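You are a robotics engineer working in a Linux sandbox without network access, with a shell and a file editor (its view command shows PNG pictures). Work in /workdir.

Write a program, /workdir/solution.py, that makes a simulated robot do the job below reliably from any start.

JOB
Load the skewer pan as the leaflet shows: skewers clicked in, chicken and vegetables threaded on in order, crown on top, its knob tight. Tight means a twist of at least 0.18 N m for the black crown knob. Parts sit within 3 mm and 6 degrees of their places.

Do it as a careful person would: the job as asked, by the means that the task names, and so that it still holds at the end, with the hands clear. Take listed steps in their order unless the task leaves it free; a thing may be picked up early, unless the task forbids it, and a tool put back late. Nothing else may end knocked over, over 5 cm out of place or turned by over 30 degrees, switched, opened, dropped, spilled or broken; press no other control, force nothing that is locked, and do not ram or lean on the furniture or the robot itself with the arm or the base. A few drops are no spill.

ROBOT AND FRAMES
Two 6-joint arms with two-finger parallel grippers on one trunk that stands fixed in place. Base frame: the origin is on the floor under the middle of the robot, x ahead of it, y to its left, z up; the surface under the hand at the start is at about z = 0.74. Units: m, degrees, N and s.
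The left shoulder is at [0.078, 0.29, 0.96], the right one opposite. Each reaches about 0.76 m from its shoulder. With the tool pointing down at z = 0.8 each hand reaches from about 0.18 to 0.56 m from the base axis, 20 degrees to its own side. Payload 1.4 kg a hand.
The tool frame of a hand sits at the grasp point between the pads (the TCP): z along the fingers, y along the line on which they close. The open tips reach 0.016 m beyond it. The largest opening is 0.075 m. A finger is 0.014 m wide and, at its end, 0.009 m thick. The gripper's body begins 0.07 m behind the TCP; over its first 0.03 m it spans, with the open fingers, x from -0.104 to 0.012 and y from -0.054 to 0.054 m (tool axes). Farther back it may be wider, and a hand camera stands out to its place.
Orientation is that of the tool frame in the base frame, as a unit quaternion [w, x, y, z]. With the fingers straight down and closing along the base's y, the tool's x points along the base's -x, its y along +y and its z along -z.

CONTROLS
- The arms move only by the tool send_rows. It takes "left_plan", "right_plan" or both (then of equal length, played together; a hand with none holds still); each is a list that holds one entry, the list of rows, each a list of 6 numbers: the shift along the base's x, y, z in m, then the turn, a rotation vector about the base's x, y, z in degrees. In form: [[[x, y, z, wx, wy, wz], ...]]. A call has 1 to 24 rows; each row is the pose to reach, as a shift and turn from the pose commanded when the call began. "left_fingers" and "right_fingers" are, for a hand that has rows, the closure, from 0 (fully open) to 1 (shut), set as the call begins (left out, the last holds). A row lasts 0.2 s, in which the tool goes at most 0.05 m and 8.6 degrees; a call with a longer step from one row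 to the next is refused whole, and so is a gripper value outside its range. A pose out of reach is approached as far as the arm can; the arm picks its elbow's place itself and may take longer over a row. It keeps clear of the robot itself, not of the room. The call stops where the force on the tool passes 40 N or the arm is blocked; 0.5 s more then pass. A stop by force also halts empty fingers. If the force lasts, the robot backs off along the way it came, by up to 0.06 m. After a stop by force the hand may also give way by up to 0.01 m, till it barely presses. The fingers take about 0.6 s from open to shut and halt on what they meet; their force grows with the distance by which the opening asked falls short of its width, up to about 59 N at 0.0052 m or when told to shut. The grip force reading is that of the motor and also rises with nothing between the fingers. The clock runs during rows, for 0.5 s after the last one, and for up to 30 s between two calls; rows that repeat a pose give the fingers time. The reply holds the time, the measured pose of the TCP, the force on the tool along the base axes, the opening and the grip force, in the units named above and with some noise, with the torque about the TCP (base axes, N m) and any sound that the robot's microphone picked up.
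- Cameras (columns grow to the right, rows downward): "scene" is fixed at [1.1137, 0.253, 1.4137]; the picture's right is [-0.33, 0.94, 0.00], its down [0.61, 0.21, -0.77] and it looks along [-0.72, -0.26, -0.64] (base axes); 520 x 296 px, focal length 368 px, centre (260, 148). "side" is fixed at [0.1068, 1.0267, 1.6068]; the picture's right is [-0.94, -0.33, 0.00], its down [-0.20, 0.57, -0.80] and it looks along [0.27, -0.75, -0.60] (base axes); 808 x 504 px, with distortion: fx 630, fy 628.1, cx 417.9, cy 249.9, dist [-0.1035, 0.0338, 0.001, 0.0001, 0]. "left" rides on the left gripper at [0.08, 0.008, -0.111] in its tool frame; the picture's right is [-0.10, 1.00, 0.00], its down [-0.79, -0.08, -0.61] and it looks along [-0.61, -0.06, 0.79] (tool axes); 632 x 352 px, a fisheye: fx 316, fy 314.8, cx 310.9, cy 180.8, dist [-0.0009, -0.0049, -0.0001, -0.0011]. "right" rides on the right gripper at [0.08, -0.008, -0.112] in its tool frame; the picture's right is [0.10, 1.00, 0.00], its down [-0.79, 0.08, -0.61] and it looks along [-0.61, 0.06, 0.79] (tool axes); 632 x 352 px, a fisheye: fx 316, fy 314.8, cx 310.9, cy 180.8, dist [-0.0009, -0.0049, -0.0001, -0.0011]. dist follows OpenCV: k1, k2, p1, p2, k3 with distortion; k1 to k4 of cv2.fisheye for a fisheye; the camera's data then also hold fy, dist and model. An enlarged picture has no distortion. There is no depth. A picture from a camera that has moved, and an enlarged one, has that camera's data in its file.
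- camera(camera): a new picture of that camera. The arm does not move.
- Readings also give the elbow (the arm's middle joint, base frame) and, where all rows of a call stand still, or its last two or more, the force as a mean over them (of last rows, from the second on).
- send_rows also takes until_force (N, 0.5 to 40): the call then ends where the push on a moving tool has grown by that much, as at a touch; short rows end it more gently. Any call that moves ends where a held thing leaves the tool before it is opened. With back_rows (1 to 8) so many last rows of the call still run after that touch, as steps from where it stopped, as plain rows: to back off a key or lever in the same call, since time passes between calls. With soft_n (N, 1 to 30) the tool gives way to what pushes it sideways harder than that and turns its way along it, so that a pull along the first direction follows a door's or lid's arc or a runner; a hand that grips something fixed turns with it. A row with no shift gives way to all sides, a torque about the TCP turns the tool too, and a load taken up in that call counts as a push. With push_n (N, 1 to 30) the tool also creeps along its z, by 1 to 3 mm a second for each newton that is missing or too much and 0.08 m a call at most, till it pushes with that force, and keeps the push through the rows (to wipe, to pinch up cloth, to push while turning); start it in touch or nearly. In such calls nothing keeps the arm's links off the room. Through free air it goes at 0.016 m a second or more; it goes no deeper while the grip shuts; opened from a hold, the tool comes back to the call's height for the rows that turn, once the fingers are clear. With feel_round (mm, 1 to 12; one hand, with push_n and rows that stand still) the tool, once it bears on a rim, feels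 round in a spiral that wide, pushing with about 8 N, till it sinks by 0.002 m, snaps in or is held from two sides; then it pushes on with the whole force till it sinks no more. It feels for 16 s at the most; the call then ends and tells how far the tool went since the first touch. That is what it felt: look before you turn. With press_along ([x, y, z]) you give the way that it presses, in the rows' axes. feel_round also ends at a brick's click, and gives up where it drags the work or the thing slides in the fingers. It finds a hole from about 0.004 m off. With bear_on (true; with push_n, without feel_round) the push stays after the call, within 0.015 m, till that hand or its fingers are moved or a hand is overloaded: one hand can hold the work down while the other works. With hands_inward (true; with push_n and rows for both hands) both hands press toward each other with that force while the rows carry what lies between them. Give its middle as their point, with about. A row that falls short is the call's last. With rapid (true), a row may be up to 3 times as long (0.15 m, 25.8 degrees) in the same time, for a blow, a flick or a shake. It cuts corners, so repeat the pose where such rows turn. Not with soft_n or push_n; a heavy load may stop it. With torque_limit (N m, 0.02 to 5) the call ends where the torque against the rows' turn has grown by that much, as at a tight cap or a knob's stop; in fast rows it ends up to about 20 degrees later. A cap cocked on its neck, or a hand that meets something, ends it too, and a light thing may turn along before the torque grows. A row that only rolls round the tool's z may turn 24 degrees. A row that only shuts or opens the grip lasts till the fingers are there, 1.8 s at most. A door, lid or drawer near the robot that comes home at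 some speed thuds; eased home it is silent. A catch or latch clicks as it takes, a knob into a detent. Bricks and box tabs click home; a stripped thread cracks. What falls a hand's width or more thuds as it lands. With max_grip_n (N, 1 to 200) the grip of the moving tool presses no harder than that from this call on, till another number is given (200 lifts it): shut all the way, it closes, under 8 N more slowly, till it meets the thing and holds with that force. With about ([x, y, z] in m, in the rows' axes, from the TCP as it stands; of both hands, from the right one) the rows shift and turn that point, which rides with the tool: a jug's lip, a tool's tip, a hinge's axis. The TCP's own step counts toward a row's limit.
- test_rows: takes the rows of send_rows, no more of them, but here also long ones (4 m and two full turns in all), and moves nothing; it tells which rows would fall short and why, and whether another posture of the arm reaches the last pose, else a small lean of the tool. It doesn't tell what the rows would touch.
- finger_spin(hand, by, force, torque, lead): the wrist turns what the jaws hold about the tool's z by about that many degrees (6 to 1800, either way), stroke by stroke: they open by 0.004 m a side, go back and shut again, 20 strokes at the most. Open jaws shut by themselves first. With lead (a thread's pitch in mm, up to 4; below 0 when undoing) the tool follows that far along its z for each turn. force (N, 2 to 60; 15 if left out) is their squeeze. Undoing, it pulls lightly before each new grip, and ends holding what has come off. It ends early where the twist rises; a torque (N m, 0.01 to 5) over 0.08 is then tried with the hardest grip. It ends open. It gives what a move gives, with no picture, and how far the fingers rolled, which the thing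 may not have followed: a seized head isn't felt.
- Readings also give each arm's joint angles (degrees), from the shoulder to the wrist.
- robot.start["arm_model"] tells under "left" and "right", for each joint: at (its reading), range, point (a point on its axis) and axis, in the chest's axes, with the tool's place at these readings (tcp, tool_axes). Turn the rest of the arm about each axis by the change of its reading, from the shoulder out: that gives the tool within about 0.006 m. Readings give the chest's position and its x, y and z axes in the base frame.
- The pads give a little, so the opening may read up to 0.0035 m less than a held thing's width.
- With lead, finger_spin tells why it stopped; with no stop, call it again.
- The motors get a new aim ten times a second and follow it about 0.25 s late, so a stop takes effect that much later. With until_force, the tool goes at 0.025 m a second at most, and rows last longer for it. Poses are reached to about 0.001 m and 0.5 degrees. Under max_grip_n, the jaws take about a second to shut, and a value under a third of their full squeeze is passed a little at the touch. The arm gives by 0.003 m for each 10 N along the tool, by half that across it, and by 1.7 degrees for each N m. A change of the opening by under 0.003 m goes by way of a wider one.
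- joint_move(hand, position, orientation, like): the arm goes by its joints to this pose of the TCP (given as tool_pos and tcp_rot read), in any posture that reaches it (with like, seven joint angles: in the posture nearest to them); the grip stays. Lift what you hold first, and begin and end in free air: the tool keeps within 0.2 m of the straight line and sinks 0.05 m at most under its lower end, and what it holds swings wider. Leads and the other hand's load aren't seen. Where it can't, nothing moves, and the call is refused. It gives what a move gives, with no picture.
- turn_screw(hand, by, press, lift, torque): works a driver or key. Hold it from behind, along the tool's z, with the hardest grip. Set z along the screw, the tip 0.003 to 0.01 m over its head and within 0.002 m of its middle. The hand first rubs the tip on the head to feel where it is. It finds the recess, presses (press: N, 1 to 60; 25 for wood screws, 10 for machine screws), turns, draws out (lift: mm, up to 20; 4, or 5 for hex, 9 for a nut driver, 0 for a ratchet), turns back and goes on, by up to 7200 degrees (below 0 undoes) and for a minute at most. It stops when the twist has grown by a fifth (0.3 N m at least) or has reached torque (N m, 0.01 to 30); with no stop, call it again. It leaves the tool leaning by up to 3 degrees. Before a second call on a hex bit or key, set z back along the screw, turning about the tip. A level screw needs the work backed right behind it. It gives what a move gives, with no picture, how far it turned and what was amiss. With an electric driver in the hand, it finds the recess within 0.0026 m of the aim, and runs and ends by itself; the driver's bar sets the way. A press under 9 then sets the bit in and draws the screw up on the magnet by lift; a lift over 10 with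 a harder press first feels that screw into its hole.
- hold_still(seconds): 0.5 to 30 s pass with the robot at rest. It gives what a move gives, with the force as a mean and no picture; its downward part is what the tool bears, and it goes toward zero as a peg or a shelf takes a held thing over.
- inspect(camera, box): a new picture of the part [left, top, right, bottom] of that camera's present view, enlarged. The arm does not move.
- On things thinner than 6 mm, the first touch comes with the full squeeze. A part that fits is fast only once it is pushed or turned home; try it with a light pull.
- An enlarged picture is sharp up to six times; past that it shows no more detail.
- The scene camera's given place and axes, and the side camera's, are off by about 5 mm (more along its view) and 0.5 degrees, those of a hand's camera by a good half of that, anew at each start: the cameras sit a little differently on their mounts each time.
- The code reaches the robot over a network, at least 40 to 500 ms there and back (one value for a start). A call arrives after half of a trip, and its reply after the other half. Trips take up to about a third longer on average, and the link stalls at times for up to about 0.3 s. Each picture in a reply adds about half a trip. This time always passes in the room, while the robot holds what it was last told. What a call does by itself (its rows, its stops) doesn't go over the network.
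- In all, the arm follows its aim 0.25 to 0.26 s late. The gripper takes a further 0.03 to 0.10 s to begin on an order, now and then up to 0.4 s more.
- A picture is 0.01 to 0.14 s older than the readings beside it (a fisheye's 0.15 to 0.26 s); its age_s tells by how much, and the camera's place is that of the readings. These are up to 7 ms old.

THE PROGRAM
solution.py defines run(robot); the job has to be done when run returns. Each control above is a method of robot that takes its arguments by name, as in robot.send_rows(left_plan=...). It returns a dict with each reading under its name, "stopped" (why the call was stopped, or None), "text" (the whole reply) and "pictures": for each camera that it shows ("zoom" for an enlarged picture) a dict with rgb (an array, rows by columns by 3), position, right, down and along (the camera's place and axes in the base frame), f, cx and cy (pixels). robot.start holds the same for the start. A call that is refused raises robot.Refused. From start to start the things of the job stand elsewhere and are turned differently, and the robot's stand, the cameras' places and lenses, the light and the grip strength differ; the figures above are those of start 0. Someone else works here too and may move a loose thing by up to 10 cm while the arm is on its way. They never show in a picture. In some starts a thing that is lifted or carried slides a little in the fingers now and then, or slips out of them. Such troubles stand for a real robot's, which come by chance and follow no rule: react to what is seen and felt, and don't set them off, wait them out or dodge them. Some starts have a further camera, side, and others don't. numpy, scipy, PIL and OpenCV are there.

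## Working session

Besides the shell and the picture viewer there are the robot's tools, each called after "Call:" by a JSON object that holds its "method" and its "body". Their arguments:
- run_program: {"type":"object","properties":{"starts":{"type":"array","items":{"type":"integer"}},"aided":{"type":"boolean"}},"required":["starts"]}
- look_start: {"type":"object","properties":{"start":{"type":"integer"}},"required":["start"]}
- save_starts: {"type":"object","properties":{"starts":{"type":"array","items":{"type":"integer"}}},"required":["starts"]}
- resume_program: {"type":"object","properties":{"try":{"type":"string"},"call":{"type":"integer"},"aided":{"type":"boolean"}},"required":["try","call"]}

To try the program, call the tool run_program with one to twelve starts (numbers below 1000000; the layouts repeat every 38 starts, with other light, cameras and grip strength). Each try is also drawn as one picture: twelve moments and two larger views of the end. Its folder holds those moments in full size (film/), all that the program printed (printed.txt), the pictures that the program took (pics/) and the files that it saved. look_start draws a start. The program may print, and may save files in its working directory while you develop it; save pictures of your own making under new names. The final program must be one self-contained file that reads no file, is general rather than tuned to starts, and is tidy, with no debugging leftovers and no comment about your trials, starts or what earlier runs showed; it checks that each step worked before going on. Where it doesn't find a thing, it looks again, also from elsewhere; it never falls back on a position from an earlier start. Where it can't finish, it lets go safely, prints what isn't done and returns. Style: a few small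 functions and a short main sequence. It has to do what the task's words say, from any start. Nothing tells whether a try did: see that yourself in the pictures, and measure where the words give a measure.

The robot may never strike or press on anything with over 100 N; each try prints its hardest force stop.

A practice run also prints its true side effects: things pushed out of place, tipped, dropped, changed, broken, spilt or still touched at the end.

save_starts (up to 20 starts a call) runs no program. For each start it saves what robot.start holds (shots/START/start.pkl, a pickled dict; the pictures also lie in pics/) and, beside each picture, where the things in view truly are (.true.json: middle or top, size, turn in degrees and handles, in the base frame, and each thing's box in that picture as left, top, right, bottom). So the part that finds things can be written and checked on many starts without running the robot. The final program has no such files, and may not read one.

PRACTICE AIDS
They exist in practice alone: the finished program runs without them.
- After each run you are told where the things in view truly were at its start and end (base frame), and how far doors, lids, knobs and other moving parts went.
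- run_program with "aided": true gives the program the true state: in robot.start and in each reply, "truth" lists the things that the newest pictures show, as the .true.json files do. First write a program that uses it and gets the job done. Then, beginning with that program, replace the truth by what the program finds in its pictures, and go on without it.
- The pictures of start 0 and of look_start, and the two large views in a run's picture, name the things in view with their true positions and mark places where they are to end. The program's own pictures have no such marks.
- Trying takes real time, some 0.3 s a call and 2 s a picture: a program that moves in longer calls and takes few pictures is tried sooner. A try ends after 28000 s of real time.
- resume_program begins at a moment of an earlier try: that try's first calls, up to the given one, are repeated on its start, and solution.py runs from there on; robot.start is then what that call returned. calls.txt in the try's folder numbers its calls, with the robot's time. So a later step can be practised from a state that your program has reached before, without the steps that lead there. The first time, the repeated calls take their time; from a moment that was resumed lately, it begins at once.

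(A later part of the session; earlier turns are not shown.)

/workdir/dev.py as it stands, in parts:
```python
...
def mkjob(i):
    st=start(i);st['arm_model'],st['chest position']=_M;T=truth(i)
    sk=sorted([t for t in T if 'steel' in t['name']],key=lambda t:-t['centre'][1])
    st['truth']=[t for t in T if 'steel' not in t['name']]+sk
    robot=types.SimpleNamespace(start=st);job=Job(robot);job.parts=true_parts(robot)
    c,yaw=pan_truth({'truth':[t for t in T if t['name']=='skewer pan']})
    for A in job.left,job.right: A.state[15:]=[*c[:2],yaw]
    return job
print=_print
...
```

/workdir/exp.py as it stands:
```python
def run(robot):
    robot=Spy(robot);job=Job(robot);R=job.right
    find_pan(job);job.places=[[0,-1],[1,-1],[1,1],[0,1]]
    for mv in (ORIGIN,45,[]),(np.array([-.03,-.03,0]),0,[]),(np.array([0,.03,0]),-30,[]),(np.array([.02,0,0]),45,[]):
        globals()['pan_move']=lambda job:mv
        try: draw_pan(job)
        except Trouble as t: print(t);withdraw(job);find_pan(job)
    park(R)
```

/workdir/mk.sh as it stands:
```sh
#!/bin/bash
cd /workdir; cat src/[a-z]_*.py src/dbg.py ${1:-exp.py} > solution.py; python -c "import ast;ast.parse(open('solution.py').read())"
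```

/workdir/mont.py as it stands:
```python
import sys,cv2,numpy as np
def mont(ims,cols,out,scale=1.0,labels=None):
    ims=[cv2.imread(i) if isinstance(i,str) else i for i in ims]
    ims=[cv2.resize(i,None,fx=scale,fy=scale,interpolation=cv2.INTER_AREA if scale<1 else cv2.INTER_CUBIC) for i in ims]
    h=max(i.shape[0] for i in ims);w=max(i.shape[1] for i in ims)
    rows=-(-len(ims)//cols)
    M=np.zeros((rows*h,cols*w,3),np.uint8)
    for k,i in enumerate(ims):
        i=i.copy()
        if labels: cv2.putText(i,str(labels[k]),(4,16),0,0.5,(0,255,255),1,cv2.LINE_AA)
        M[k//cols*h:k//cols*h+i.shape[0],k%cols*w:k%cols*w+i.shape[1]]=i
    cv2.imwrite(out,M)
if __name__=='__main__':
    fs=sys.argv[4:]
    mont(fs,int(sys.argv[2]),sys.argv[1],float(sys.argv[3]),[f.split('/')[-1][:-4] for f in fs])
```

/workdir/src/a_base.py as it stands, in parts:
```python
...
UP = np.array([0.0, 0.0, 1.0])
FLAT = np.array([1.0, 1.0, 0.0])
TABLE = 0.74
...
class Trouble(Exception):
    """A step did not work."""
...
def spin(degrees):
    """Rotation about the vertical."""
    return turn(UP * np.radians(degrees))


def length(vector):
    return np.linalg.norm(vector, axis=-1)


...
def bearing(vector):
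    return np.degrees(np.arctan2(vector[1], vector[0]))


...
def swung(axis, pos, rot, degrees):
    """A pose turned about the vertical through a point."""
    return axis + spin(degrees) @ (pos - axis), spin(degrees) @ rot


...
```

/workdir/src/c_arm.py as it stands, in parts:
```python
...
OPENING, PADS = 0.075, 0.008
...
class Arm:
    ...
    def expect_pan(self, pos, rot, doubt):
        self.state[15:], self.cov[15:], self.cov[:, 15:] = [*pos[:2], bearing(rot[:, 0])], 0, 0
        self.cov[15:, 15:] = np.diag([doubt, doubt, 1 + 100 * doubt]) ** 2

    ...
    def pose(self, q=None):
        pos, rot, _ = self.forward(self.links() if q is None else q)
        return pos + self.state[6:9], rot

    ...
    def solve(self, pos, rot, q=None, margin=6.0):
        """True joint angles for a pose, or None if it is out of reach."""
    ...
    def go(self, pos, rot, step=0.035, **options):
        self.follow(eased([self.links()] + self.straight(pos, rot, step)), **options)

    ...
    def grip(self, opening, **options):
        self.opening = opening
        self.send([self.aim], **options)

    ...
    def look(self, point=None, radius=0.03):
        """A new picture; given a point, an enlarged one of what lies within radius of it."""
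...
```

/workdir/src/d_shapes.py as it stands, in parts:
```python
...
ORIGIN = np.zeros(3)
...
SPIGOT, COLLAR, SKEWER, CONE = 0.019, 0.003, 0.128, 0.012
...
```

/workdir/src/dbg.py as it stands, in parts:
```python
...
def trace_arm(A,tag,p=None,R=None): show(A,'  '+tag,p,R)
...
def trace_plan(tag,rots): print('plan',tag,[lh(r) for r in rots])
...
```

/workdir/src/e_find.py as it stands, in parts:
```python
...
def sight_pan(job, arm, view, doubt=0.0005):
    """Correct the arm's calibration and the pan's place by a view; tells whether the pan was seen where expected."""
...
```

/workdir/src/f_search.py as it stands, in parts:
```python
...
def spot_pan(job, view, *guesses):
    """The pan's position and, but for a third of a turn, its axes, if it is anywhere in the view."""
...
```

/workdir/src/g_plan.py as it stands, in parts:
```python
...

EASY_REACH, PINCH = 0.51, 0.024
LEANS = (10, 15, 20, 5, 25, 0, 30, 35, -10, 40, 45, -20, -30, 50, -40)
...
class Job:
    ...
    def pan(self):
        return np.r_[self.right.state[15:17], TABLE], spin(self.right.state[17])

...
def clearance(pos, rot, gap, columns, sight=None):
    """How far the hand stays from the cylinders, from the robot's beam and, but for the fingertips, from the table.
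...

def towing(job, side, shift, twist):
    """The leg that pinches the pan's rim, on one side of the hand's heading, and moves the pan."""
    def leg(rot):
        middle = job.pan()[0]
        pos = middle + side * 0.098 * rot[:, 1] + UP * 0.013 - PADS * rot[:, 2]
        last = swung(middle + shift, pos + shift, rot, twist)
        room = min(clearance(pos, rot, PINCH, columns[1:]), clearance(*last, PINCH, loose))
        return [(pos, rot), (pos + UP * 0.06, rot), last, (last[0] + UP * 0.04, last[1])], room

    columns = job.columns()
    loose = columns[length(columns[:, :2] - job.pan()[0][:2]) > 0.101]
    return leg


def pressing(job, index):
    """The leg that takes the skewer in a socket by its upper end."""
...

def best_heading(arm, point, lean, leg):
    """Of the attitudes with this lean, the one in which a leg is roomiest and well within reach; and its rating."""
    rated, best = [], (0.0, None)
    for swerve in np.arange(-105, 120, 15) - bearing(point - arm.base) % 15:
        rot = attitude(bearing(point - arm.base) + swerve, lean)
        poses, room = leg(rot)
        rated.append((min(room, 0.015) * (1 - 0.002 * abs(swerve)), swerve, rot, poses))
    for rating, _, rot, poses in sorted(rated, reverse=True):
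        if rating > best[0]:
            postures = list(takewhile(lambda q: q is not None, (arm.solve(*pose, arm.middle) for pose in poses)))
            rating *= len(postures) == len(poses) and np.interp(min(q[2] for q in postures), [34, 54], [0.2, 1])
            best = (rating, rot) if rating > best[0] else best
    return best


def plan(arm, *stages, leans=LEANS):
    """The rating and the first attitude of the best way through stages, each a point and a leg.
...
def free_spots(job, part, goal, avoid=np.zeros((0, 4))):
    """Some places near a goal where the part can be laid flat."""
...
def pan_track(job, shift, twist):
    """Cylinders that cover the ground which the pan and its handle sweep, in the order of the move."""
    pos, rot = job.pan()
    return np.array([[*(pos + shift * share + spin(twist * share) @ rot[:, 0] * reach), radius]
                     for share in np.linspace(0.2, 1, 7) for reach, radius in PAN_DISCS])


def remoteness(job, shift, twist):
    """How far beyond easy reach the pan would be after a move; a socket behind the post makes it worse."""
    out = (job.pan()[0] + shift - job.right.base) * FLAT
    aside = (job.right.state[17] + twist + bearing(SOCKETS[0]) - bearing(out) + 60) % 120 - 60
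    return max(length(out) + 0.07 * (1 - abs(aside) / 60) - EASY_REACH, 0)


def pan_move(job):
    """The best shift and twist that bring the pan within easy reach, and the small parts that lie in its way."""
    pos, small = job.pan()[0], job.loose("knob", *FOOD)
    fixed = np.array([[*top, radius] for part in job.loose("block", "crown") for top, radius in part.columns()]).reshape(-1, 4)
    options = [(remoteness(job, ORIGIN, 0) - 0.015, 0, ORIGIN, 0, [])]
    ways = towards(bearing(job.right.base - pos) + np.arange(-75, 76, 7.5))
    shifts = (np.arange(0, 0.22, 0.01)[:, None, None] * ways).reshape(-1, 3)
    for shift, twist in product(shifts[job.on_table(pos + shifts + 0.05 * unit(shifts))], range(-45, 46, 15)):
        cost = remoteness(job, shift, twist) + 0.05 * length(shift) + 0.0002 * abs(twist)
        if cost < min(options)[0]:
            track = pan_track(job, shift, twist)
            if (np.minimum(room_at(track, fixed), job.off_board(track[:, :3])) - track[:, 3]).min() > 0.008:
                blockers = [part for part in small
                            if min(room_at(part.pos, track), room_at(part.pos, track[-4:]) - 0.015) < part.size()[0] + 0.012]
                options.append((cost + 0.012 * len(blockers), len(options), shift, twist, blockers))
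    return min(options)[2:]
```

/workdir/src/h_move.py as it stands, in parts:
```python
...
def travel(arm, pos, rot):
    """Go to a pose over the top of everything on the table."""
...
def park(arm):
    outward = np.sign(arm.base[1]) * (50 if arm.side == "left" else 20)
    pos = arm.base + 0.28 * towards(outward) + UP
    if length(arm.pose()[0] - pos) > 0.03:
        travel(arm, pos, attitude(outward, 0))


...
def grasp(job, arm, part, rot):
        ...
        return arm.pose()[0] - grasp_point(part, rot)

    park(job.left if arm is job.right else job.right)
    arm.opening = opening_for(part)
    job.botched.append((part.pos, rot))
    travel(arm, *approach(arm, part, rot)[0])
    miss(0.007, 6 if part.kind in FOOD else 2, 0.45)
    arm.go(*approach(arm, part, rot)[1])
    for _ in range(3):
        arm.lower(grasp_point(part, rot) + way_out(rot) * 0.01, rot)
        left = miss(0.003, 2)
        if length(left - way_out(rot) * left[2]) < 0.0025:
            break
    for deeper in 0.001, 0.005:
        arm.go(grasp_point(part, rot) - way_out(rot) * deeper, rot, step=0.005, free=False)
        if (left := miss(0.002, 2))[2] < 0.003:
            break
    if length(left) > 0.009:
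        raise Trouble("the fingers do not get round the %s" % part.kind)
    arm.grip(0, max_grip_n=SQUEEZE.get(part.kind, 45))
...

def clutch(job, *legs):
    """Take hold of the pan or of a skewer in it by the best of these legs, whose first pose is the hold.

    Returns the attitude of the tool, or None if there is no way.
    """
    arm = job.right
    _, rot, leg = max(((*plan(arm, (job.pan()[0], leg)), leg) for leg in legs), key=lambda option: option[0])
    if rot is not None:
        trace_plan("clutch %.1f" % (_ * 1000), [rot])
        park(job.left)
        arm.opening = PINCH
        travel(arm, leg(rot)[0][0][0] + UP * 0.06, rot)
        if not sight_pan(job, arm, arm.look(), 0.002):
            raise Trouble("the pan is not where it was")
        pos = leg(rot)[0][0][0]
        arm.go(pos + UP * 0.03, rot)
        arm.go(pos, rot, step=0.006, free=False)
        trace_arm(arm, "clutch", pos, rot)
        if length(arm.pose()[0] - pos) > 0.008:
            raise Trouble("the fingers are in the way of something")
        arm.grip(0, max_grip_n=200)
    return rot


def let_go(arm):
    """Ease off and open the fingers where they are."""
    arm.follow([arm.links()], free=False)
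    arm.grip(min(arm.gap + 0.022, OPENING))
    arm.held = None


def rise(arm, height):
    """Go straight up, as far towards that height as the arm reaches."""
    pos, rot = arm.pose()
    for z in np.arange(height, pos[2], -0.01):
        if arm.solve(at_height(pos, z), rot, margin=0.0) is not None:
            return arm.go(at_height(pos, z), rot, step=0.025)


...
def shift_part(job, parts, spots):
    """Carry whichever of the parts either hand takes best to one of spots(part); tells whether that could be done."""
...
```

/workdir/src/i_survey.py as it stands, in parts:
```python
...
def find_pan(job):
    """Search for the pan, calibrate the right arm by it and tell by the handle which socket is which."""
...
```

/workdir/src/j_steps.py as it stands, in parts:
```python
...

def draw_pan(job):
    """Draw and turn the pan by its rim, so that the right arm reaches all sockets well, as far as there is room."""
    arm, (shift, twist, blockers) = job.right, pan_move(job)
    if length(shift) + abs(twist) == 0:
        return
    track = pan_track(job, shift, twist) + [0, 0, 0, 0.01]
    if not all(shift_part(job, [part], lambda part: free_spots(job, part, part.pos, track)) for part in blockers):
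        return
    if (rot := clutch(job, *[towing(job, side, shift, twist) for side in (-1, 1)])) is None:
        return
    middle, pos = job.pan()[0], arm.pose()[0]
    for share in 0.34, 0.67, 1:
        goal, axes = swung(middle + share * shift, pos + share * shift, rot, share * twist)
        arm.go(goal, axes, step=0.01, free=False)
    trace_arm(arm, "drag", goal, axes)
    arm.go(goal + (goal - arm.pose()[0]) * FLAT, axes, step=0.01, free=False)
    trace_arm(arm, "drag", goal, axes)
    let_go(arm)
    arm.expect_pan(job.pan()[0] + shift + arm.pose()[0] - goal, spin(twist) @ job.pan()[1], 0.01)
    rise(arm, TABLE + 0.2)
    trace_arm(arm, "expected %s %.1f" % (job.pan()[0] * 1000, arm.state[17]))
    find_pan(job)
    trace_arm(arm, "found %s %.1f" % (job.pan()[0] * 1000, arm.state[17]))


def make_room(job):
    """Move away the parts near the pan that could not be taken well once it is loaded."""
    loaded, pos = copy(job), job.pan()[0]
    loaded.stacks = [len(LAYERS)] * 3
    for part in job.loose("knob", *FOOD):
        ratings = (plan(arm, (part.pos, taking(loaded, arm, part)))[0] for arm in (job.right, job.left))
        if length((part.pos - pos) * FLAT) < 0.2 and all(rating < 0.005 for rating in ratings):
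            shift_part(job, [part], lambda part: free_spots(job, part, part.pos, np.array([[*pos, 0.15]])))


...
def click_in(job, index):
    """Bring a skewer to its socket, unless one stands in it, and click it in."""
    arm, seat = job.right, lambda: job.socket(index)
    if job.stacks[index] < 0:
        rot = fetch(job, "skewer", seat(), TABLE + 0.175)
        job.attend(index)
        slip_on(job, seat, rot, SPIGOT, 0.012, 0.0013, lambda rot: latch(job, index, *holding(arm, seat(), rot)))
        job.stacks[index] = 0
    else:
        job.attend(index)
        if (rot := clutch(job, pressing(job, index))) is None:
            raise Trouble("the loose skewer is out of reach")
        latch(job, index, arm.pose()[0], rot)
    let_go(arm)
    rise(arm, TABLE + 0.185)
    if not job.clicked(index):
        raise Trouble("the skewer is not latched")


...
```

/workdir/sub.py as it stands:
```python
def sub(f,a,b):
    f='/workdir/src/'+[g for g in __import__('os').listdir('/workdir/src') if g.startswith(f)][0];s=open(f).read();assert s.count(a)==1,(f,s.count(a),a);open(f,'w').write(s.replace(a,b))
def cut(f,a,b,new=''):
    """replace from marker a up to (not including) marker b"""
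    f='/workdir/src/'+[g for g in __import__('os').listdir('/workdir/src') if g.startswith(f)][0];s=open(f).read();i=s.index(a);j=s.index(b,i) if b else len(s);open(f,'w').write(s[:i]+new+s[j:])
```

```bash
cd /workdir; cat sub.py; cat dev.py | head -80; cat simplan.py; cat lg.sh ctx.sh; grep -E "drag|expected|found|clutch" runs/038_start9/log.txt | cut -c1-200
```

```text
def sub(f,a,b):
    f='/workdir/src/'+[g for g in __import__('os').listdir('/workdir/src') if g.startswith(f)][0];s=open(f).read();assert s.count(a)==1,(f,s.count(a),a);open(f,'w').write(s.replace(a,b))
def cut(f,a,b,new=''):
    """replace from marker a up to (not including) marker b"""
    f='/workdir/src/'+[g for g in __import__('os').listdir('/workdir/src') if g.startswith(f)][0];s=open(f).read();i=s.index(a);j=s.index(b,i) if b else len(s);open(f,'w').write(s[:i]+new+s[j:])
import pickle,json,glob,sys,os,types
for f in sorted(glob.glob('/workdir/src/[a-z]_*.py'))+['/workdir/src/dbg.py']: exec(compile(open(f).read(),f,'exec'))
from mont import mont
OUT='/workdir/pics/'
np.set_printoptions(suppress=True,linewidth=200,precision=2,floatmode='fixed')
def truth(i):
    T={}
    for f in glob.glob(f'/workdir/shots/{i}/pics/*.true.json'):
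        for t in json.load(open(f))['things']: T[(t['name'],tuple(t['centre']))]=t
    return list(T.values())
def start(i): return pickle.load(open(f'/workdir/shots/{i}/start.pkl','rb'))
def load(f):
    f=f.replace('.png','').replace('.json','')
    d=json.load(open(f+'.json'));d={k:np.array(v) if isinstance(v,list) else v for k,v in d.items()}
    d['rgb']=cv2.imread(f+'.png')[:,:,::-1].copy();return d
_M=pickle.load(open('/workdir/runs/012_start30/cal.pkl','rb'))[4:6]
def mkarm(side,i=0):
    st=start(i);st['arm_model'],st['chest position']=_M
    return Arm(types.SimpleNamespace(start=st),side)
def views(run):
    """Logged views of a run as View objects (needs the calls' pictures in order)."""
    log=pickle.load(open(f'/workdir/runs/{run}/views.pkl','rb'))
    files=[f for f in sorted(glob.glob(f'/workdir/runs/{run}/pics/*.png'),key=lambda f:int(os.path.basename(f).split('_')[0])) if not os.path.basename(f).startswith('000') and 'scene' not in f and 'side' not in f]
    files=files[-len(log):] if len(files)>len(log) else files
    out=[]
    for l,f in zip(log,files):
        v=View(load(f),l['pos'],l['axes']);v.log=l;v.file=f;pos,rot=l['tool']
        body = np.array([[x, y, z] for x in (-0.06, 0.014) for y in (-0.055, 0.055) for z in (-0.064, -0.1)])
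        for corners in finger(1, l['gap']), finger(-1, l['gap']), body: v.hide(corners @ rot.T + pos)
        out.append(v)
    return out
def ortho(v,c,half,n=400):
    g=np.mgrid[half:-half:n*1j,half:-half:n*1j].transpose(1,2,0)
    return sample(v.rgb,v.pixels(c+np.concatenate([g,0*g[...,:1]],-1)))
def mkjob(i):
    st=start(i);st['arm_model'],st['chest position']=_M;T=truth(i)
    sk=sorted([t for t in T if 'steel' in t['name']],key=lambda t:-t['centre'][1])
    st['truth']=[t for t in T if 'steel' not in t['name']]+sk
    robot=types.SimpleNamespace(start=st);job=Job(robot);job.parts=true_parts(robot)
    c,yaw=pan_truth({'truth':[t for t in T if t['name']=='skewer pan']})
    for A in job.left,job.right: A.state[15:]=[*c[:2],yaw]
    return job
print=_print
def runjob(run,n=1):
    d=pickle.load(open(f'/workdir/runs/{run}/survey{n}.pkl','rb'));i=int(run.split('start')[1])%38
    st=start(i);st['arm_model'],st['chest position']=_M;job=Job(types.SimpleNamespace(start=st))
    job.parts=[Part(*p[:3]) for p in d['parts']];job.left.state,job.right.state=d['states']
    job.places=[job.pan()[0][:2]]+[p.pos[:2] for p in job.parts];return job
def drawjob(job,extra=[]):
    im=np.full((400,640,3),90,np.uint8);px=lambda p:(int(320-p[1]*500),int(440-p[0]*500))
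    for b in job.loose('board'): [cv2.circle(im,px(p),1,(255,255,255),-1) for p in board_shape(0)[:,0]@b.rot.T+b.pos]
    for c in job.columns(): cv2.circle(im,px(c),int(c[3]*500),(0,255,255),1)
    for c in extra: cv2.circle(im,px(c),int(c[3]*500) if len(c)>3 else 4,(255,0,255),1)
    return im
_trace=trace
def trace(*a): pass
def trace_tint(*a): pass
def trace_peaks(*a): pass
# offline: run the step planning with teleporting hands
from dev import *
import dev,time,sys
G=vars(dev);out=[]
def take(job,arm,part,rot):
    job.parts.remove(part);pos=grasp_point(part,rot);arm.held=Part(part.kind,(part.pos-pos)@rot,rot.T@part.rot);arm.at=(pos,rot)
    arm.pose=lambda q=None:arm.at
    out.append('%s%s%d'%('' if arm.side=='right' else 'L',part.kind[:3],round(lean_of(rot))))
def set_down(job,arm,spot,rot):
    job.parts.append(Part(arm.held.kind,spot,spin(bearing(rot@arm.held.rot[:,0]))));arm.held=None;out.append('>%d'%round(lean_of(rot)))
G.update(take=take,set_down=set_down,trace_plan=lambda *a:None)
def sim(job):
    arm=job.right;shift,twist,blockers=pan_move(job);track=pan_track(job,shift,twist)+[0,0,0,.01]
    ok=all(shift_part(job,[p],lambda part: free_spots(job, part, part.pos, track)) for p in blockers)
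    if ok: arm.state[15:]+=[*shift[:2],twist]
    out.append('pan%.2f s%d t%d rem%d|'%(length((job.pan()[0]-arm.base)*FLAT),length(shift)*1000,twist,remoteness(job,ORIGIN,0)*1000));make_room(job);out.append('|')
    while steps_left(job):
        name,step,*a=steps_left(job)[0]
        if step is click_in: rot=fetch(job,'skewer',job.socket(a[0]),TABLE+.175);job.stacks[a[0]]=0;job.sounds[a[0]]=['snap']
        elif step is thread:
            i=a[0];entry=SKEWER-COLLAR-PIECE*job.stacks[i]
            rot=fetch(job,LAYERS[job.stacks[i]][i],job.next_seat(i)+UP*(entry-.04),TABLE+.195,i);job.stacks[i]+=1
        elif step is put_crown: rot=fetch(job,'crown',job.pan()[0]+UP*SHOULDER,TABLE+.205);job.mounted.append('crown')
        elif step is start_knob: rot=fetch(job,'knob',job.pan()[0]+UP*(SHOULDER+HUB),TABLE+.21);job.mounted+=['knob','tight']
        arm.held=None;out.append(',')
if __name__=='__main__':
  for run in sys.argv[1:]:
    out.clear();t=time.time()
    try: sim(runjob(run))
    except Trouble as e: out.append(str(e))
    print(run,'%ds'%(time.time()-t),''.join(o if o[0] in '>,' else ' '+o for o in out),flush=True)
#!/bin/bash
# lg.sh run pattern
for d in /workdir/runs/$1_start*; do echo "== $(basename $d)"; grep -E "${2:-TROUB|SOUND|Not done|loaded|While}" $d/log.txt | cut -c1-${3:-170}; done
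#!/bin/bash
# ctx.sh run_start nth-trouble before [width]: log lines before the nth trouble, without search noise
f=/workdir/runs/$1/log.txt
n=$(grep -n "TROUB" $f | sed -n ${2}p | cut -d: -f1)
head -n $n $f | grep -vE "peaks|tint|REACH|out of reach" | tail -n ${3:-20} | cut -c1-${4:-160}
plan clutch 13.1 [(10, 75)]
  clutch t 48.3 err [-0.3  0.9  0.3] [-0.0 -0.2  0.1] F [0.0, 1.0, 3.9] gap 0.0235 []
  drag t 55.4 err [  4.9 -10.4   0.9] [-0.4 -0.6 -6.0] F [-11.3, -1.6, 0.6] gap 0.0089 []
  drag t 57.0 err [  4.6 -12.1   1.3] [-1.2 -1.4 -5.9] F [13.0, -3.7, -3.7] gap 0.0089 []
  expected [ 586.9 -196.6  740.0] -39.8 t 62.1 p [ 506.0 -243.4  923.3] F [-11.7, -1.9, -3.1] gap 0.0307 []
  found [ 597.2 -210.9  740.0] -49.3 t 91.1 p [ 444.1 -217.5 1000.4] F [-8.8, -3.7, -5.0] gap 0.0307 []
plan clutch 14.4 [(20, 30)]
  clutch t 100.2 err [ 0.2 -1.0  0.8] [-0.2 -0.2  0.1] F [0.7, -0.8, 4.7] gap 0.0239 []
  drag t 106.2 err [12.1 14.5  1.1] [ 0.5 -4.0  2.1] F [11.5, 7.5, -5.6] gap 0.0094 []
  drag t 107.9 err [-1.5  0.9  1.1] [ 0.8 -3.5  3.3] F [8.7, 7.3, -4.3] gap 0.0093 []
  expected [ 564.6 -239.4  740.0] -49.5 t 113.0 p [ 514.3 -159.6  937.1] F [-1.4, 0.7, -4.2] gap 0.0311 []
  found [ 582.4 -226.8  740.0] -37.1 t 138.4 p [ 418.0 -250.2  999.7] F [-8.7, -2.1, -3.7] gap 0.0311 []
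plan clutch 13.9 [(10, -30)]
  clutch t 148.2 err [0.5 0.3 0.9] [-0.1 -0.2 -0.1] F [0.5, -1.3, 3.4] gap 0.0242 []
  drag t 155.5 err [  3.9 -11.7   1.6] [-2.0 -0.9  0.8] F [6.9, -2.6, -4.7] gap 0.0088 []
  drag t 157.0 err [ 1.1 -3.8  1.5] [-2.0 -0.7 -0.9] F [8.2, -4.6, -1.7] gap 0.0086 []
  expected [ 581.5 -201.6  740.0] -66.8 t 162.1 p [ 498.4 -247.0  937.3] F [-11.6, -2.7, -4.3] gap 0.0305 []
  found [ 577.8 -193.5  740.0] -59.7 t 188.9 p [ 438.3 -222.8 1001.6] F [-8.6, -4.1, -4.1] gap 0.0305 []
plan clutch 11.4 [(15, 30)]
  clutch t 198.4 err [ 1.2 -0.1  1.9] [-0.0 -0.4  0.3] F [-0.1, 2.0, 3.2] gap 0.0237 []
  drag t 205.3 err [-2.8 -7.0  2.7] [-0.6  1.4 -5.7] F [5.1, 3.7, -1.7] gap 0.0086 []
  drag t 206.6 err [-3.5 -7.7  3.0] [-1.1  2.8 -5.7] F [-11.0, -5.9, 4.7] gap 0.0087 []
  expected [ 596.0 -200.1  740.0] -14.8 t 211.7 p [ 506.1 -176.5  940.8] F [-15.7, -3.2, -5.2] gap 0.0305 []
  found [ 586.0 -224.7  740.0] -28.9 t 237.9 p [ 452.6 -219.3  999.4] F [-10.9, -3.5, -5.0] gap 0.0305 []
```

```bash
cd /workdir; python - <<'E'
from sub import *
cut('j_','def draw_pan(job):','def make_room', '''def tow(job, rot, shift, twist):
    """Move the pinched pan in stages, making up each time for what it is seen to have lagged behind."""
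    arm, (middle, axes) = job.right, job.pan()
    pos, stages = arm.pose()[0], int(max(length(shift) / 0.025, abs(twist) / 12)) + 1
    for share in np.minimum(np.arange(1, stages + 4) / stages, 1):
        goal = middle + share * shift, spin(share * twist) @ axes
        step, swing = goal[0] - job.pan()[0], bearing(goal[1][:, 0] @ job.pan()[1])
        pos, rot = swung(goal[0], pos + step, rot, swing)
        if share == 1 and length(step) < 0.006 and abs(swing) < 4 or arm.solve(pos, rot, margin=0.0) is None:
            break
        arm.go(pos, rot, step=0.01, free=False)
        trace_arm(arm, "drag", pos, rot)
        arm.expect_pan(*goal, 0.01)
        arm.expect_pan(*(spot_pan(job, arm.look(), goal[0]) or goal), 0.01)
        trace_arm(arm, "tow %s %.1f" % ((job.pan()[0] - goal[0]) * 1000, bearing(job.pan()[1][:, 0] @ goal[1])))


def draw_pan(job):
    """Draw and turn the pan by its rim, so that the right arm reaches all sockets well, as far as there is room."""
    arm, (shift, twist, blockers) = job.right, pan_move(job)
    if length(shift) + abs(twist) == 0:
        return
    track = pan_track(job, shift, twist) + [0, 0, 0, 0.01]
    if not all(shift_part(job, [part], lambda part: free_spots(job, part, part.pos, track)) for part in blockers):
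        return
    if (rot := clutch(job, *[towing(job, side, shift, twist) for side in (-1, 1)])) is None:
        return
    trace_arm(arm, "wanted %s %.1f" % ((job.pan()[0] + shift) * 1000, arm.state[17] + twist))
    tow(job, rot, shift, twist)
    let_go(arm)
    rise(arm, TABLE + 0.2)
    trace_arm(arm, "expected %s %.1f" % (job.pan()[0] * 1000, arm.state[17]))
    find_pan(job)
    trace_arm(arm, "found %s %.1f" % (job.pan()[0] * 1000, arm.state[17]))


''')
E
./mk.sh
```

```text
(no output)
```

Call:
{"method": "run_program", "body": {"starts": [9], "aided": true}}

```text
start 9: the program ran to its end; ended at 275 s after 125 calls; force stops 0; side effects: none; picture: runs/039_start9/film.png
truly, at the start (base frame, m): skewer pan middle [0.589, -0.215, 0.821], turned -84.0 degrees; squash round middle [0.395, -0.001, 0.761], turned -90.0 degrees; chicken chunk middle [0.328, 0.274, 0.751], turned 86.0 degrees; courgette round middle [0.392, 0.085, 0.761], turned -32.0 degrees; carrot round middle [0.346, -0.093, 0.751], turned 104.0 degrees; courgette round middle [0.409, 0.321, 0.751], turned -111.0 degrees; chicken chunk middle [0.447, 0.207, 0.761], turned 72.0 degrees; courgette round middle [0.664, 0.016, 0.751], turned -174.0 degrees; squash round middle [0.474, -0.026, 0.761], turned 23.0 degrees; carrot round middle [0.498, 0.306, 0.751], turned -117.0 degrees; chicken chunk middle [0.716, 0.173, 0.751], turned 62.0 degrees; carrot round middle [0.667, 0.261, 0.751], turned -122.0 degrees; squash round middle [0.482, 0.062, 0.761], turned 116.0 degrees; three-armed crown middle [0.367, -0.375, 0.749], turned -4.0 degrees; steel skewer middle [0.406, -0.159, 0.823], turned -101.0 degrees; steel skewer middle [0.398, -0.203, 0.823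], turned -101.0 degrees
truly, at the end (base frame, m): skewer pan middle [0.616, -0.244, 0.821], turned -49.0 degrees; squash round middle [0.395, -0.001, 0.761], turned -90.0 degrees; chicken chunk middle [0.328, 0.274, 0.751], turned 86.0 degrees; courgette round middle [0.392, 0.085, 0.761], turned -32.0 degrees; carrot round middle [0.346, -0.093, 0.751], turned 104.0 degrees; courgette round middle [0.409, 0.321, 0.751], turned -111.0 degrees; chicken chunk middle [0.447, 0.207, 0.761], turned 72.0 degrees; courgette round middle [0.664, 0.016, 0.751], turned -174.0 degrees; squash round middle [0.474, -0.026, 0.761], turned 23.0 degrees; carrot round middle [0.498, 0.306, 0.751], turned -117.0 degrees; chicken chunk middle [0.716, 0.173, 0.751], turned 62.0 degrees; carrot round middle [0.667, 0.261, 0.751], turned -122.0 degrees; squash round middle [0.482, 0.062, 0.761], turned 116.0 degrees; three-armed crown middle [0.367, -0.375, 0.749], turned -4.0 degrees; steel skewer middle [0.405, -0.157, 0.823], turned -101.0 degrees; steel skewer middle [0.398, -0.203, 0.823], turned -100.0 degrees
```

```bash
cd /workdir; grep -E "drag|expected|found|clutch|tow|wanted|spot" runs/039_start9/log.txt | cut -c1-150
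```

```text
  [1] spot 0.75 [ 577.8 -186.1  738.1] [ 1.1  1.2 34.3]
  [2] spot 0.70 [ 570.1 -182.3  733.8] [ 1.6  2.3 34.6]
plan clutch 13.1 [(10, 75)]
  clutch t 47.5 err [-0.6  1.3  0.7] [-0.0 -0.1  0.1] F [0.0, 1.0, 3.9] gap 0.0235 []
  wanted [ 584.2 -184.9  740.0] 320.3 t 48.5 p [ 493.8 -160.5  761.3] F [-0.6, 0.5, 5.9] gap 0.0088 []
  drag t 50.3 err [ 1.6  2.3 -0.2] [ 0.2 -0.6 -3.3] F [8.2, 5.5, -2.0] gap 0.0093 []
  [10] spot 0.46 [ 584.3 -190.2  737.8] [ -0.5   0.7 -51.3]
  tow [ 0.1 -5.3  0.0] 22.1 t 50.3 p [ 492.4 -176.3  761.1] F [8.2, 5.5, -2.0] gap 0.0093 []
  drag t 55.3 err [  0.7 -11.3   0.7] [-3.0 -0.5  1.2] F [-13.3, -5.8, 1.8] gap 0.0084 []
  tow [0.0 0.0 0.0] -0.0 t 55.3 p [ 495.2 -167.2  762.0] F [-13.3, -5.8, 1.8] gap 0.0084 []
  drag t 59.3 err [ 3.6 -0.0  1.2] [-0.2 -1.1 -4.1] F [8.3, 4.2, -2.0] gap 0.0085 []
  [11] spot 0.59 [ 586.6 -189.0  738.5] [ -0.2   0.4 -79.5]
  tow [ 2.4 -4.2  0.0] -28.6 t 59.3 p [ 494.2 -173.9  762.5] F [8.3, 4.2, -2.0] gap 0.0085 []
  drag t 65.2 err [12.0 -6.4  1.6] [ 0.1 -2.7 -5.9] F [6.1, 2.0, -3.2] gap 0.0093 []
  [12] spot 0.52 [ 601.6 -213.1  739.2] [  1.1   1.2 -40.4]
  tow [ 17.4 -28.2   0.0] -0.7 t 65.2 p [ 512.7 -241.1  762.8] F [6.1, 2.0, -3.2] gap 0.0093 []
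  drag t 70.0 err [ 24.8 -28.2   2.8] [-2.7 -4.9 -5.6] F [13.8, -5.2, -3.5] gap 0.0094 []
  [13] spot 0.71 [ 595.5 -200.2  737.8] [ -0.0   0.8 -47.1]
  tow [ 11.3 -15.4   0.0] -7.5 t 70.0 p [ 508.4 -235.9  764.0] F [13.8, -5.2, -3.5] gap 0.0094 []
  expected [ 595.5 -200.2  740.0] -47.1 t 77.3 p [ 505.6 -234.2  936.5] F [-11.5, -2.7, -3.9] gap 0.0308 []
  [14] spot 0.73 [ 597.5 -202.7  740.9] [  0.2  -0.3 -47.7]
  found [ 597.6 -202.6  740.0] -47.6 t 105.0 p [ 452.7 -220.9  999.3] F [-9.6, -3.4, -4.3] gap 0.0308 []
plan clutch 14.4 [(20, 30)]
  clutch t 113.8 err [-1.7 -2.0  1.1] [-0.2  0.3 -0.3] F [-0.5, 0.4, 4.4] gap 0.0238 []
  wanted [ 567.8 -231.4  740.0] -47.6 t 114.8 p [ 546.6 -121.8  761.4] F [3.3, 2.2, 6.4] gap 0.0099 []
  drag t 116.8 err [11.5 11.7  0.5] [-0.3 -3.8  2.3] F [12.2, 8.9, -4.5] gap 0.009 []
  tow [0.0 0.0 0.0] 0.0 t 116.8 p [ 543.1 -125.0  761.9] F [12.2, 8.9, -4.5] gap 0.009 []
  drag t 120.8 err [14.0 15.0  0.3] [ 1.0 -4.4  2.1] F [11.1, 7.8, -5.2] gap 0.0093 []
  [22] spot 0.50 [ 583.7 -210.7  739.7] [ -0.3   0.2 -37.6]
  tow [15.9 20.7  0.0] 10.0 t 120.8 p [ 530.6 -136.8  761.7] F [11.1, 7.8, -5.2] gap 0.0093 []
  drag t 125.5 err [15.0 21.0  2.0] [ 1.1 -4.5  6.0] F [12.3, 8.1, -7.2] gap 0.0089 []
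  [23] spot 0.44 [ 587.3 -203.2  739.1] [ -1.6   0.3 -28.7]
  tow [19.5 28.2  0.0] 18.9 t 125.5 p [ 527.0 -140.8  763.4] F [12.3, 8.1, -7.2] gap 0.0089 []
  drag t 130.0 err [16.3 27.5  3.2] [ 2.8 -4.8  8.6] F [8.4, 6.9, -6.0] gap 0.0125 []
  [24] spot 0.63 [ 594.5 -217.8  736.0] [ -0.4  -0.1 -39.0]
  tow [26.7 13.6  0.0] 8.6 t 130.0 p [ 526.2 -140.3  764.6] F [8.4, 6.9, -6.0] gap 0.0125 []
  drag t 134.2 err [23.6 20.8  4.2] [ 1.2 -6.0  8.9] F [13.8, 6.3, -6.8] gap 0.0143 []
  [25] spot 0.67 [ 575.7 -224.7  739.7] [ -0.3   0.1 -38.6]
  tow [7.9 6.7 0.0] 9.0 t 134.2 p [ 515.2 -148.6  765.6] F [13.8, 6.3, -6.8] gap 0.0143 []
  expected [ 575.7 -224.7  740.0] -38.6 t 142.2 p [ 510.9 -150.1  937.5] F [-1.6, 0.4, -4.9] gap 0.0354 []
  [26] spot 0.74 [ 576.5 -225.5  740.0] [ -0.1  -0.2 -39.3]
  found [ 576.4 -224.9  740.0] -39.4 t 167.2 p [ 432.3 -238.1  999.5] F [-8.6, -3.9, -5.2] gap 0.0354 []
plan clutch 13.9 [(20, 45)]
  clutch t 176.1 err [-2.0 -1.2  1.8] [ 0.2  0.6 -0.1] F [-0.6, 1.1, 5.2] gap 0.0242 []
  wanted [ 575.3 -194.6  740.0] -69.4 t 177.2 p [ 506.0 -160.6  762.3] F [-2.7, -0.4, 7.6] gap 0.0099 []
  drag t 179.1 err [ 4.6 -5.9  0.7] [-3.4 -2.1  4.2] F [-7.2, -3.4, 0.8] gap 0.0086 []
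  [34] spot 0.65 [ 582.7 -218.5  739.4] [  0.5   0.1 -47.3]
  tow [ 7.4 -3.9  0.0] 2.1 t 179.1 p [ 522.8 -145.4  763.0] F [-7.2, -3.4, 0.8] gap 0.0086 []
  drag t 184.2 err [ 11.9 -14.1   0.7] [-5.1 -3.4  3.7] F [-8.6, -6.3, 2.6] gap 0.0086 []
  tow [0.0 0.0 0.0] 0.0 t 184.2 p [ 540.7 -128.0  763.1] F [-8.6, -6.3, 2.6] gap 0.0086 []
  drag t 188.6 err [ 12.3 -19.0   1.8] [-5.4 -3.0  3.9] F [-11.9, -9.3, 1.2] gap 0.0089 []
  tow [0.0 0.0 0.0] -0.0 t 188.6 p [ 557.5 -116.2  764.1] F [-11.9, -9.3, 1.2] gap 0.0089 []
  expected [ 575.3 -194.6  740.0] -69.4 t 195.8 p [ 556.4 -114.9  908.1] F [-15.2, -6.1, -2.8] gap 0.03 []
  [35] spot 0.73 [ 597.2 -206.1  739.2] [  0.2   0.2 -63.6]
  found [ 595.9 -206.6  740.0] -63.5 t 222.3 p [ 431.7 -215.5  998.4] F [-8.7, -3.1, -4.7] gap 0.03 []
plan clutch 14.8 [(25, 15)]
  clutch t 231.8 err [-1.1 -0.6  1.7] [ 0.0  0.2 -0.0] F [-1.1, 1.5, 6.2] gap 0.0242 []
  wanted [ 615.3 -206.3  740.0] -18.3 t 232.9 p [ 566.7 -114.6  761.7] F [-7.0, -0.9, 4.2] gap 0.0096 []
  drag t 234.7 err [3.6 0.3 0.2] [-0.7 -0.8 -2.2] F [12.2, 7.8, -4.0] gap 0.0096 []
  [43] spot 0.56 [ 591.7 -210.0  738.6] [  0.1   0.4 -60.1]
  tow [-8.6 -3.7  0.0] -8.0 t 234.7 p [ 557.9 -121.6  761.9] F [12.2, 7.8, -4.0] gap 0.0096 []
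  drag t 240.1 err [ 2.2 -2.1  5.2] [ 0.1  0.3 -4.7] F [8.3, 5.6, -2.2] gap 0.0076 []
  tow [0.0 0.0 0.0] -0.0 t 240.1 p [ 543.2 -137.6  766.9] F [8.3, 5.6, -2.2] gap 0.0076 []
  [44] spot 0.75 [ 595.2 -222.1  741.0] [ -0.6   0.1 -48.6]
```

```bash
cd /workdir; grep -n "def draw_pan" -A32 src_029/j_steps.py; grep -E "drag|clutch" runs/033_start*/log.txt | cut -c1-170 | head -40
```

```text
11:def draw_pan(job):
12-    """Draw the pan by its post towards the right arm, if it stands far off and there is room."""
13-    arm, (shift, blockers) = job.right, pan_shift(job)
14-    if arm.held or job.mounted or length(shift) == 0:
15-        return
16-    for part in blockers:
17-        if not shift_part(job, part, free_spots(job, part, part.pos, pan_track(job, shift))):
18-            return
19-    post, columns = job.pan()[0] + UP * 0.11, job.columns("post")
20-
21-    def leg(rot):
22-        poses = [(pos + step, rot) for pos in (post, post + UP * 0.08) for step in (ORIGIN, shift)]
23-        return poses, clearance(post, rot, 0.036, columns)
24-
25-    rot = (plan(arm, (post, leg)) or [None])[0]
26-    if rot is None:
27-        raise Trouble("the pan is out of reach")
28-    trace_plan("drag" + str(shift * 1000), [rot])
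29-    park(job.left)
30-    arm.opening = 0.036
31-    travel(arm, post + UP * 0.08, rot)
32-    if not sight_pan(job, arm, arm.look(), 0.002):
33-        raise Trouble("the pan is not where it was")
34-    post = job.pan()[0] + UP * 0.11
35-    arm.go(post, rot, step=0.025)
36-    arm.grip(0, max_grip_n=40)
37-    for _ in range(2):
38-        arm.go(post + shift + (post + shift - arm.pose()[0]) * (_ > 0), rot, step=0.012, free=False)
39-        trace_arm(arm, "drag", post + shift, rot)
40-    let_go(arm)
41-    arm.expect_pan(arm.pose()[0], job.pan()[1], 0.01)
42-    rise(arm, TABLE + 0.2)
43-    calibrate(job, arm)
runs/033_start0/log.txt:plan clutch[-58.1 -39.0  -0.0] [(25, 19)]
runs/033_start0/log.txt:  drag t 247.3 err [-1.4 -0.2 -0.6] [ 1.5 -4.0  1.7] F [12.2, 7.2, -7.4] gap 0.0111 []
runs/033_start14/log.txt:plan clutch[-56.6 -41.2  -0.0] [(25, 36)]
runs/033_start14/log.txt:  drag t 252.1 err [-0.1 -0.4 -0.3] [ 2.7 -3.7 -0.2] F [11.9, 9.2, -5.5] gap 0.0113 []
runs/033_start18/log.txt:plan clutch[-59.3  -9.2  -0.0] [(25, 16)]
runs/033_start18/log.txt:  drag t 152.5 err [-1.5 -1.0  0.6] [ 1.4 -4.2 -1.6] F [13.3, 1.8, -4.8] gap 0.0113 []
runs/033_start19/log.txt:plan clutch[-49.9   2.5  -0.0] [(25, 20)]
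runs/033_start19/log.txt:  drag t 182.2 err [-2.0  0.2 -0.2] [ 1.3 -4.0 -2.7] F [15.5, 1.1, -5.6] gap 0.0115 []
runs/033_start21/log.txt:plan clutch[-40.2 -91.6  -0.0] [(40, 29)]
runs/033_start21/log.txt:  drag t 168.9 err [-0.4 -2.4  0.1] [ 1.7 -1.8  4.8] F [11.7, 6.0, -4.4] gap 0.0115 []
runs/033_start22/log.txt:plan clutch[-87.2 -22.1  -0.0] [(25, 22)]
runs/033_start22/log.txt:  drag t 174.6 err [-0.3 -1.0 -0.9] [ 1.3 -3.8 -1.1] F [14.3, 2.7, -7.0] gap 0.0115 []
runs/033_start23/log.txt:plan clutch[ -23.2 -117.7   -0.0] [(30, 34)]
runs/033_start23/log.txt:  drag t 177.1 err [-4.6  2.9 -1.4] [ 1.7 -0.9  4.7] F [6.7, 10.6, -4.4] gap 0.0117 []
```

```bash
cd /workdir; python - <<'E'
from sub import *
cut('g_','def towing(','def best_heading','''def clutching(job, hold, side=0.0, shift=ORIGIN, twist=0.0):
    """The leg that grips the pan or a skewer in it, so far to the side of hold, and then moves the pan."""
    def leg(rot):
        point = hold + side * rot[:, 1]
        pos, others = point - PADS * rot[:, 2], columns[length(columns[:, :2] - point[:2]) > columns[:, 3]]
        last = swung(middle + shift, pos + shift, rot, twist)
        room = min(clearance(pos, rot, PINCH, others), clearance(*last, PINCH, loose))
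        return [(pos, rot), (pos + UP * 0.06, rot), last, (last[0] + UP * 0.04, last[1])], room

    middle, columns = job.pan()[0], job.columns()
    loose = columns[length(columns[:, :2] - middle[:2]) > 0.101]
    return leg


''')
sub('g_','0.51, 0.024','0.51, 0.028')
sub('g_','0.05 * length(shift) + 0.0002 * abs(twist)','0.05 * length(shift) + 0.015 * (twist != 0) + 0.0002 * abs(twist)')
cut('h_','def clutch(','def let_go','''def clutch(job, *legs):
    """Take hold of the pan or of a skewer in it by the best of these legs, whose first pose is the hold.

    Returns the attitude of the tool, or None if there is no way.
    """
    arm, middle = job.right, job.pan()[0]
    _, rot, leg = max(((*plan(arm, (middle, leg)), leg) for leg in legs), key=lambda option: option[0])
    if rot is not None:
        trace_plan("clutch %.1f" % (_ * 1000), [rot])
        park(job.left)
        arm.opening, pos = PINCH, leg(rot)[0][0][0]
        travel(arm, pos + UP * 0.06, rot)
        if not sight_pan(job, arm, arm.look(), 0.002):
            raise Trouble("the pan is not where it was")
        pos = pos + job.pan()[0] - middle
        arm.go(pos + UP * 0.03, rot)
        arm.go(pos, rot, step=0.006, free=False)
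        trace_arm(arm, "clutch", pos, rot)
        if length(arm.pose()[0] - pos) > 0.008:
            raise Trouble("the fingers are in the way of something")
        arm.grip(0, max_grip_n=200)
    return rot


''')
cut('j_','def tow(','def make_room','''def move_pan(job):
    """Draw the pan by its post, or turn it by its rim, so that the right arm reaches all sockets well.

    Tells whether it has been moved.
    """
    arm, middle, (shift, twist, blockers) = job.right, job.pan()[0], pan_move(job)
    track = pan_track(job, shift, twist) + [0, 0, 0, 0.01]
    holds = [(middle + UP * 0.013, side) for side in (-0.098, 0.098)] if twist else [(middle + UP * 0.118, 0.0)]
    if length(shift) + abs(twist) == 0 or not all(
            shift_part(job, [part], lambda part: free_spots(job, part, part.pos, track)) for part in blockers):
        return False
    if (rot := clutch(job, *[clutching(job, *hold, shift, twist) for hold in holds])) is None:
        return False
    trace_arm(arm, "wanted %s %.1f" % ((job.pan()[0] + shift) * 1000, arm.state[17] + twist))
    pos = arm.pose()[0]
    for share in 0.34, 0.67, 1:
        goal, axes = swung(middle + share * shift, pos + share * shift, rot, share * twist)
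        arm.go(goal, axes, step=0.01, free=False)
    arm.go(goal + (goal - arm.pose()[0]) * FLAT, axes, step=0.01, free=False)
    trace_arm(arm, "drag", goal, axes)
    let_go(arm)
    arm.expect_pan(middle + shift, spin(twist) @ job.pan()[1], 0.01)
    rise(arm, TABLE + 0.2)
    find_pan(job)
    trace_arm(arm, "found %s %.1f" % (job.pan()[0] * 1000, arm.state[17]))
    return True


''')
sub('j_','''        draw_pan(job)
''','''        for _ in range(3):
            if not move_pan(job):
                break
''')
sub('j_','clutch(job, pressing(job, index))','clutch(job, clutching(job, seat() + UP * (SKEWER - 0.024)))')
E
cat > t_pm.py <<'E'
from dev import *
import time
for i in range(38):
    try: job=mkjob(i)
    except Exception as e: print(i,e);continue
    job.places=[job.pan()[0][:2]]+[p.pos[:2] for p in job.parts]
    t=time.time();s,tw,b=pan_move(job)
    print(i,'r %.3f rem %d -> shift %d twist %d rem %d blockers %d  %.1fs'%(length((job.pan()[0]-job.right.base)*FLAT),remoteness(job,ORIGIN,0)*1000,length(s)*1000,tw,remoteness(job,s,tw)*1000,len(b),time.time()-t),flush=True)
E
python t_pm.py
```

```text
0 r 0.523 rem 53 -> shift 59 twist 0 rem 0 blockers 0  0.3s
1 r 0.518 rem 44 -> shift 50 twist 0 rem 0 blockers 0  0.2s
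2 r 0.409 rem 0 -> shift 0 twist 0 rem 0 blockers 0  0.2s
3 r 0.496 rem 15 -> shift 0 twist 0 rem 15 blockers 0  0.2s
4 r 0.406 rem 0 -> shift 0 twist 0 rem 0 blockers 0  0.2s
5 r 0.536 rem 72 -> shift 80 twist 0 rem 0 blockers 0  0.4s
6 r 0.464 rem 9 -> shift 0 twist 0 rem 9 blockers 0  0.2s
7 r 0.556 rem 89 -> shift 60 twist -30 rem 0 blockers 0  0.6s
8 r 0.466 rem 0 -> shift 0 twist 0 rem 0 blockers 0  0.2s
9 r 0.539 rem 91 -> shift 40 twist -45 rem 0 blockers 0  0.8s
10 r 0.493 rem 36 -> shift 40 twist 0 rem 0 blockers 0  0.2s
11 r 0.435 rem 0 -> shift 0 twist 0 rem 0 blockers 0  0.1s
12 r 0.549 rem 68 -> shift 30 twist -30 rem 13 blockers 0  1.9s
13 r 0.474 rem 0 -> shift 0 twist 0 rem 0 blockers 0  0.2s
14 r 0.519 rem 35 -> shift 40 twist 0 rem 0 blockers 0  0.2s
15 r 0.678 rem 218 -> shift 159 twist 45 rem 97 blockers 2  2.8s
16 r 0.454 rem 10 -> shift 0 twist 0 rem 10 blockers 0  0.2s
17 r 0.516 rem 70 -> shift 10 twist -45 rem 8 blockers 0  2.4s
18 r 0.523 rem 56 -> shift 60 twist 0 rem 0 blockers 0  0.3s
19 r 0.504 rem 59 -> shift 60 twist 0 rem 0 blockers 0  0.3s
20 r 0.384 rem 0 -> shift 0 twist 0 rem 0 blockers 0  0.2s
21 r 0.602 rem 147 -> shift 30 twist -45 rem 66 blockers 0  2.0s
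22 r 0.541 rem 72 -> shift 80 twist 0 rem 0 blockers 0  0.3s
23 r 0.544 rem 64 -> shift 20 twist -30 rem 18 blockers 0  1.7s
24 r 0.403 rem 0 -> shift 0 twist 0 rem 0 blockers 0  0.2s
25 r 0.594 rem 137 -> shift 70 twist 0 rem 67 blockers 0  1.8s
26 r 0.547 rem 76 -> shift 90 twist 0 rem 0 blockers 0  0.3s
27 r 0.512 rem 44 -> shift 50 twist 0 rem 0 blockers 0  0.4s
28 r 0.492 rem 39 -> shift 39 twist 0 rem 0 blockers 0  0.3s
29 r 0.532 rem 52 -> shift 30 twist -30 rem 0 blockers 0  0.6s
30 r 0.451 rem 0 -> shift 0 twist 0 rem 0 blockers 0  0.1s
31 r 0.584 rem 132 -> shift 110 twist 0 rem 22 blockers 1  1.8s
32 r 0.556 rem 93 -> shift 30 twist -45 rem 20 blockers 0  1.6s
33 r 0.541 rem 60 -> shift 60 twist 0 rem 0 blockers 0  0.3s
34 r 0.503 rem 20 -> shift 20 twist 0 rem 0 blockers 0  0.2s
35 r 0.507 rem 42 -> shift 50 twist 0 rem 0 blockers 0  0.2s
36 r 0.501 rem 47 -> shift 29 twist 0 rem 16 blockers 0  0.6s
37 r 0.525 rem 63 -> shift 30 twist -30 rem 0 blockers 0  0.5s
```

```bash
cd /workdir; : > exp.py; ./mk.sh
```

```text
(no output)
```

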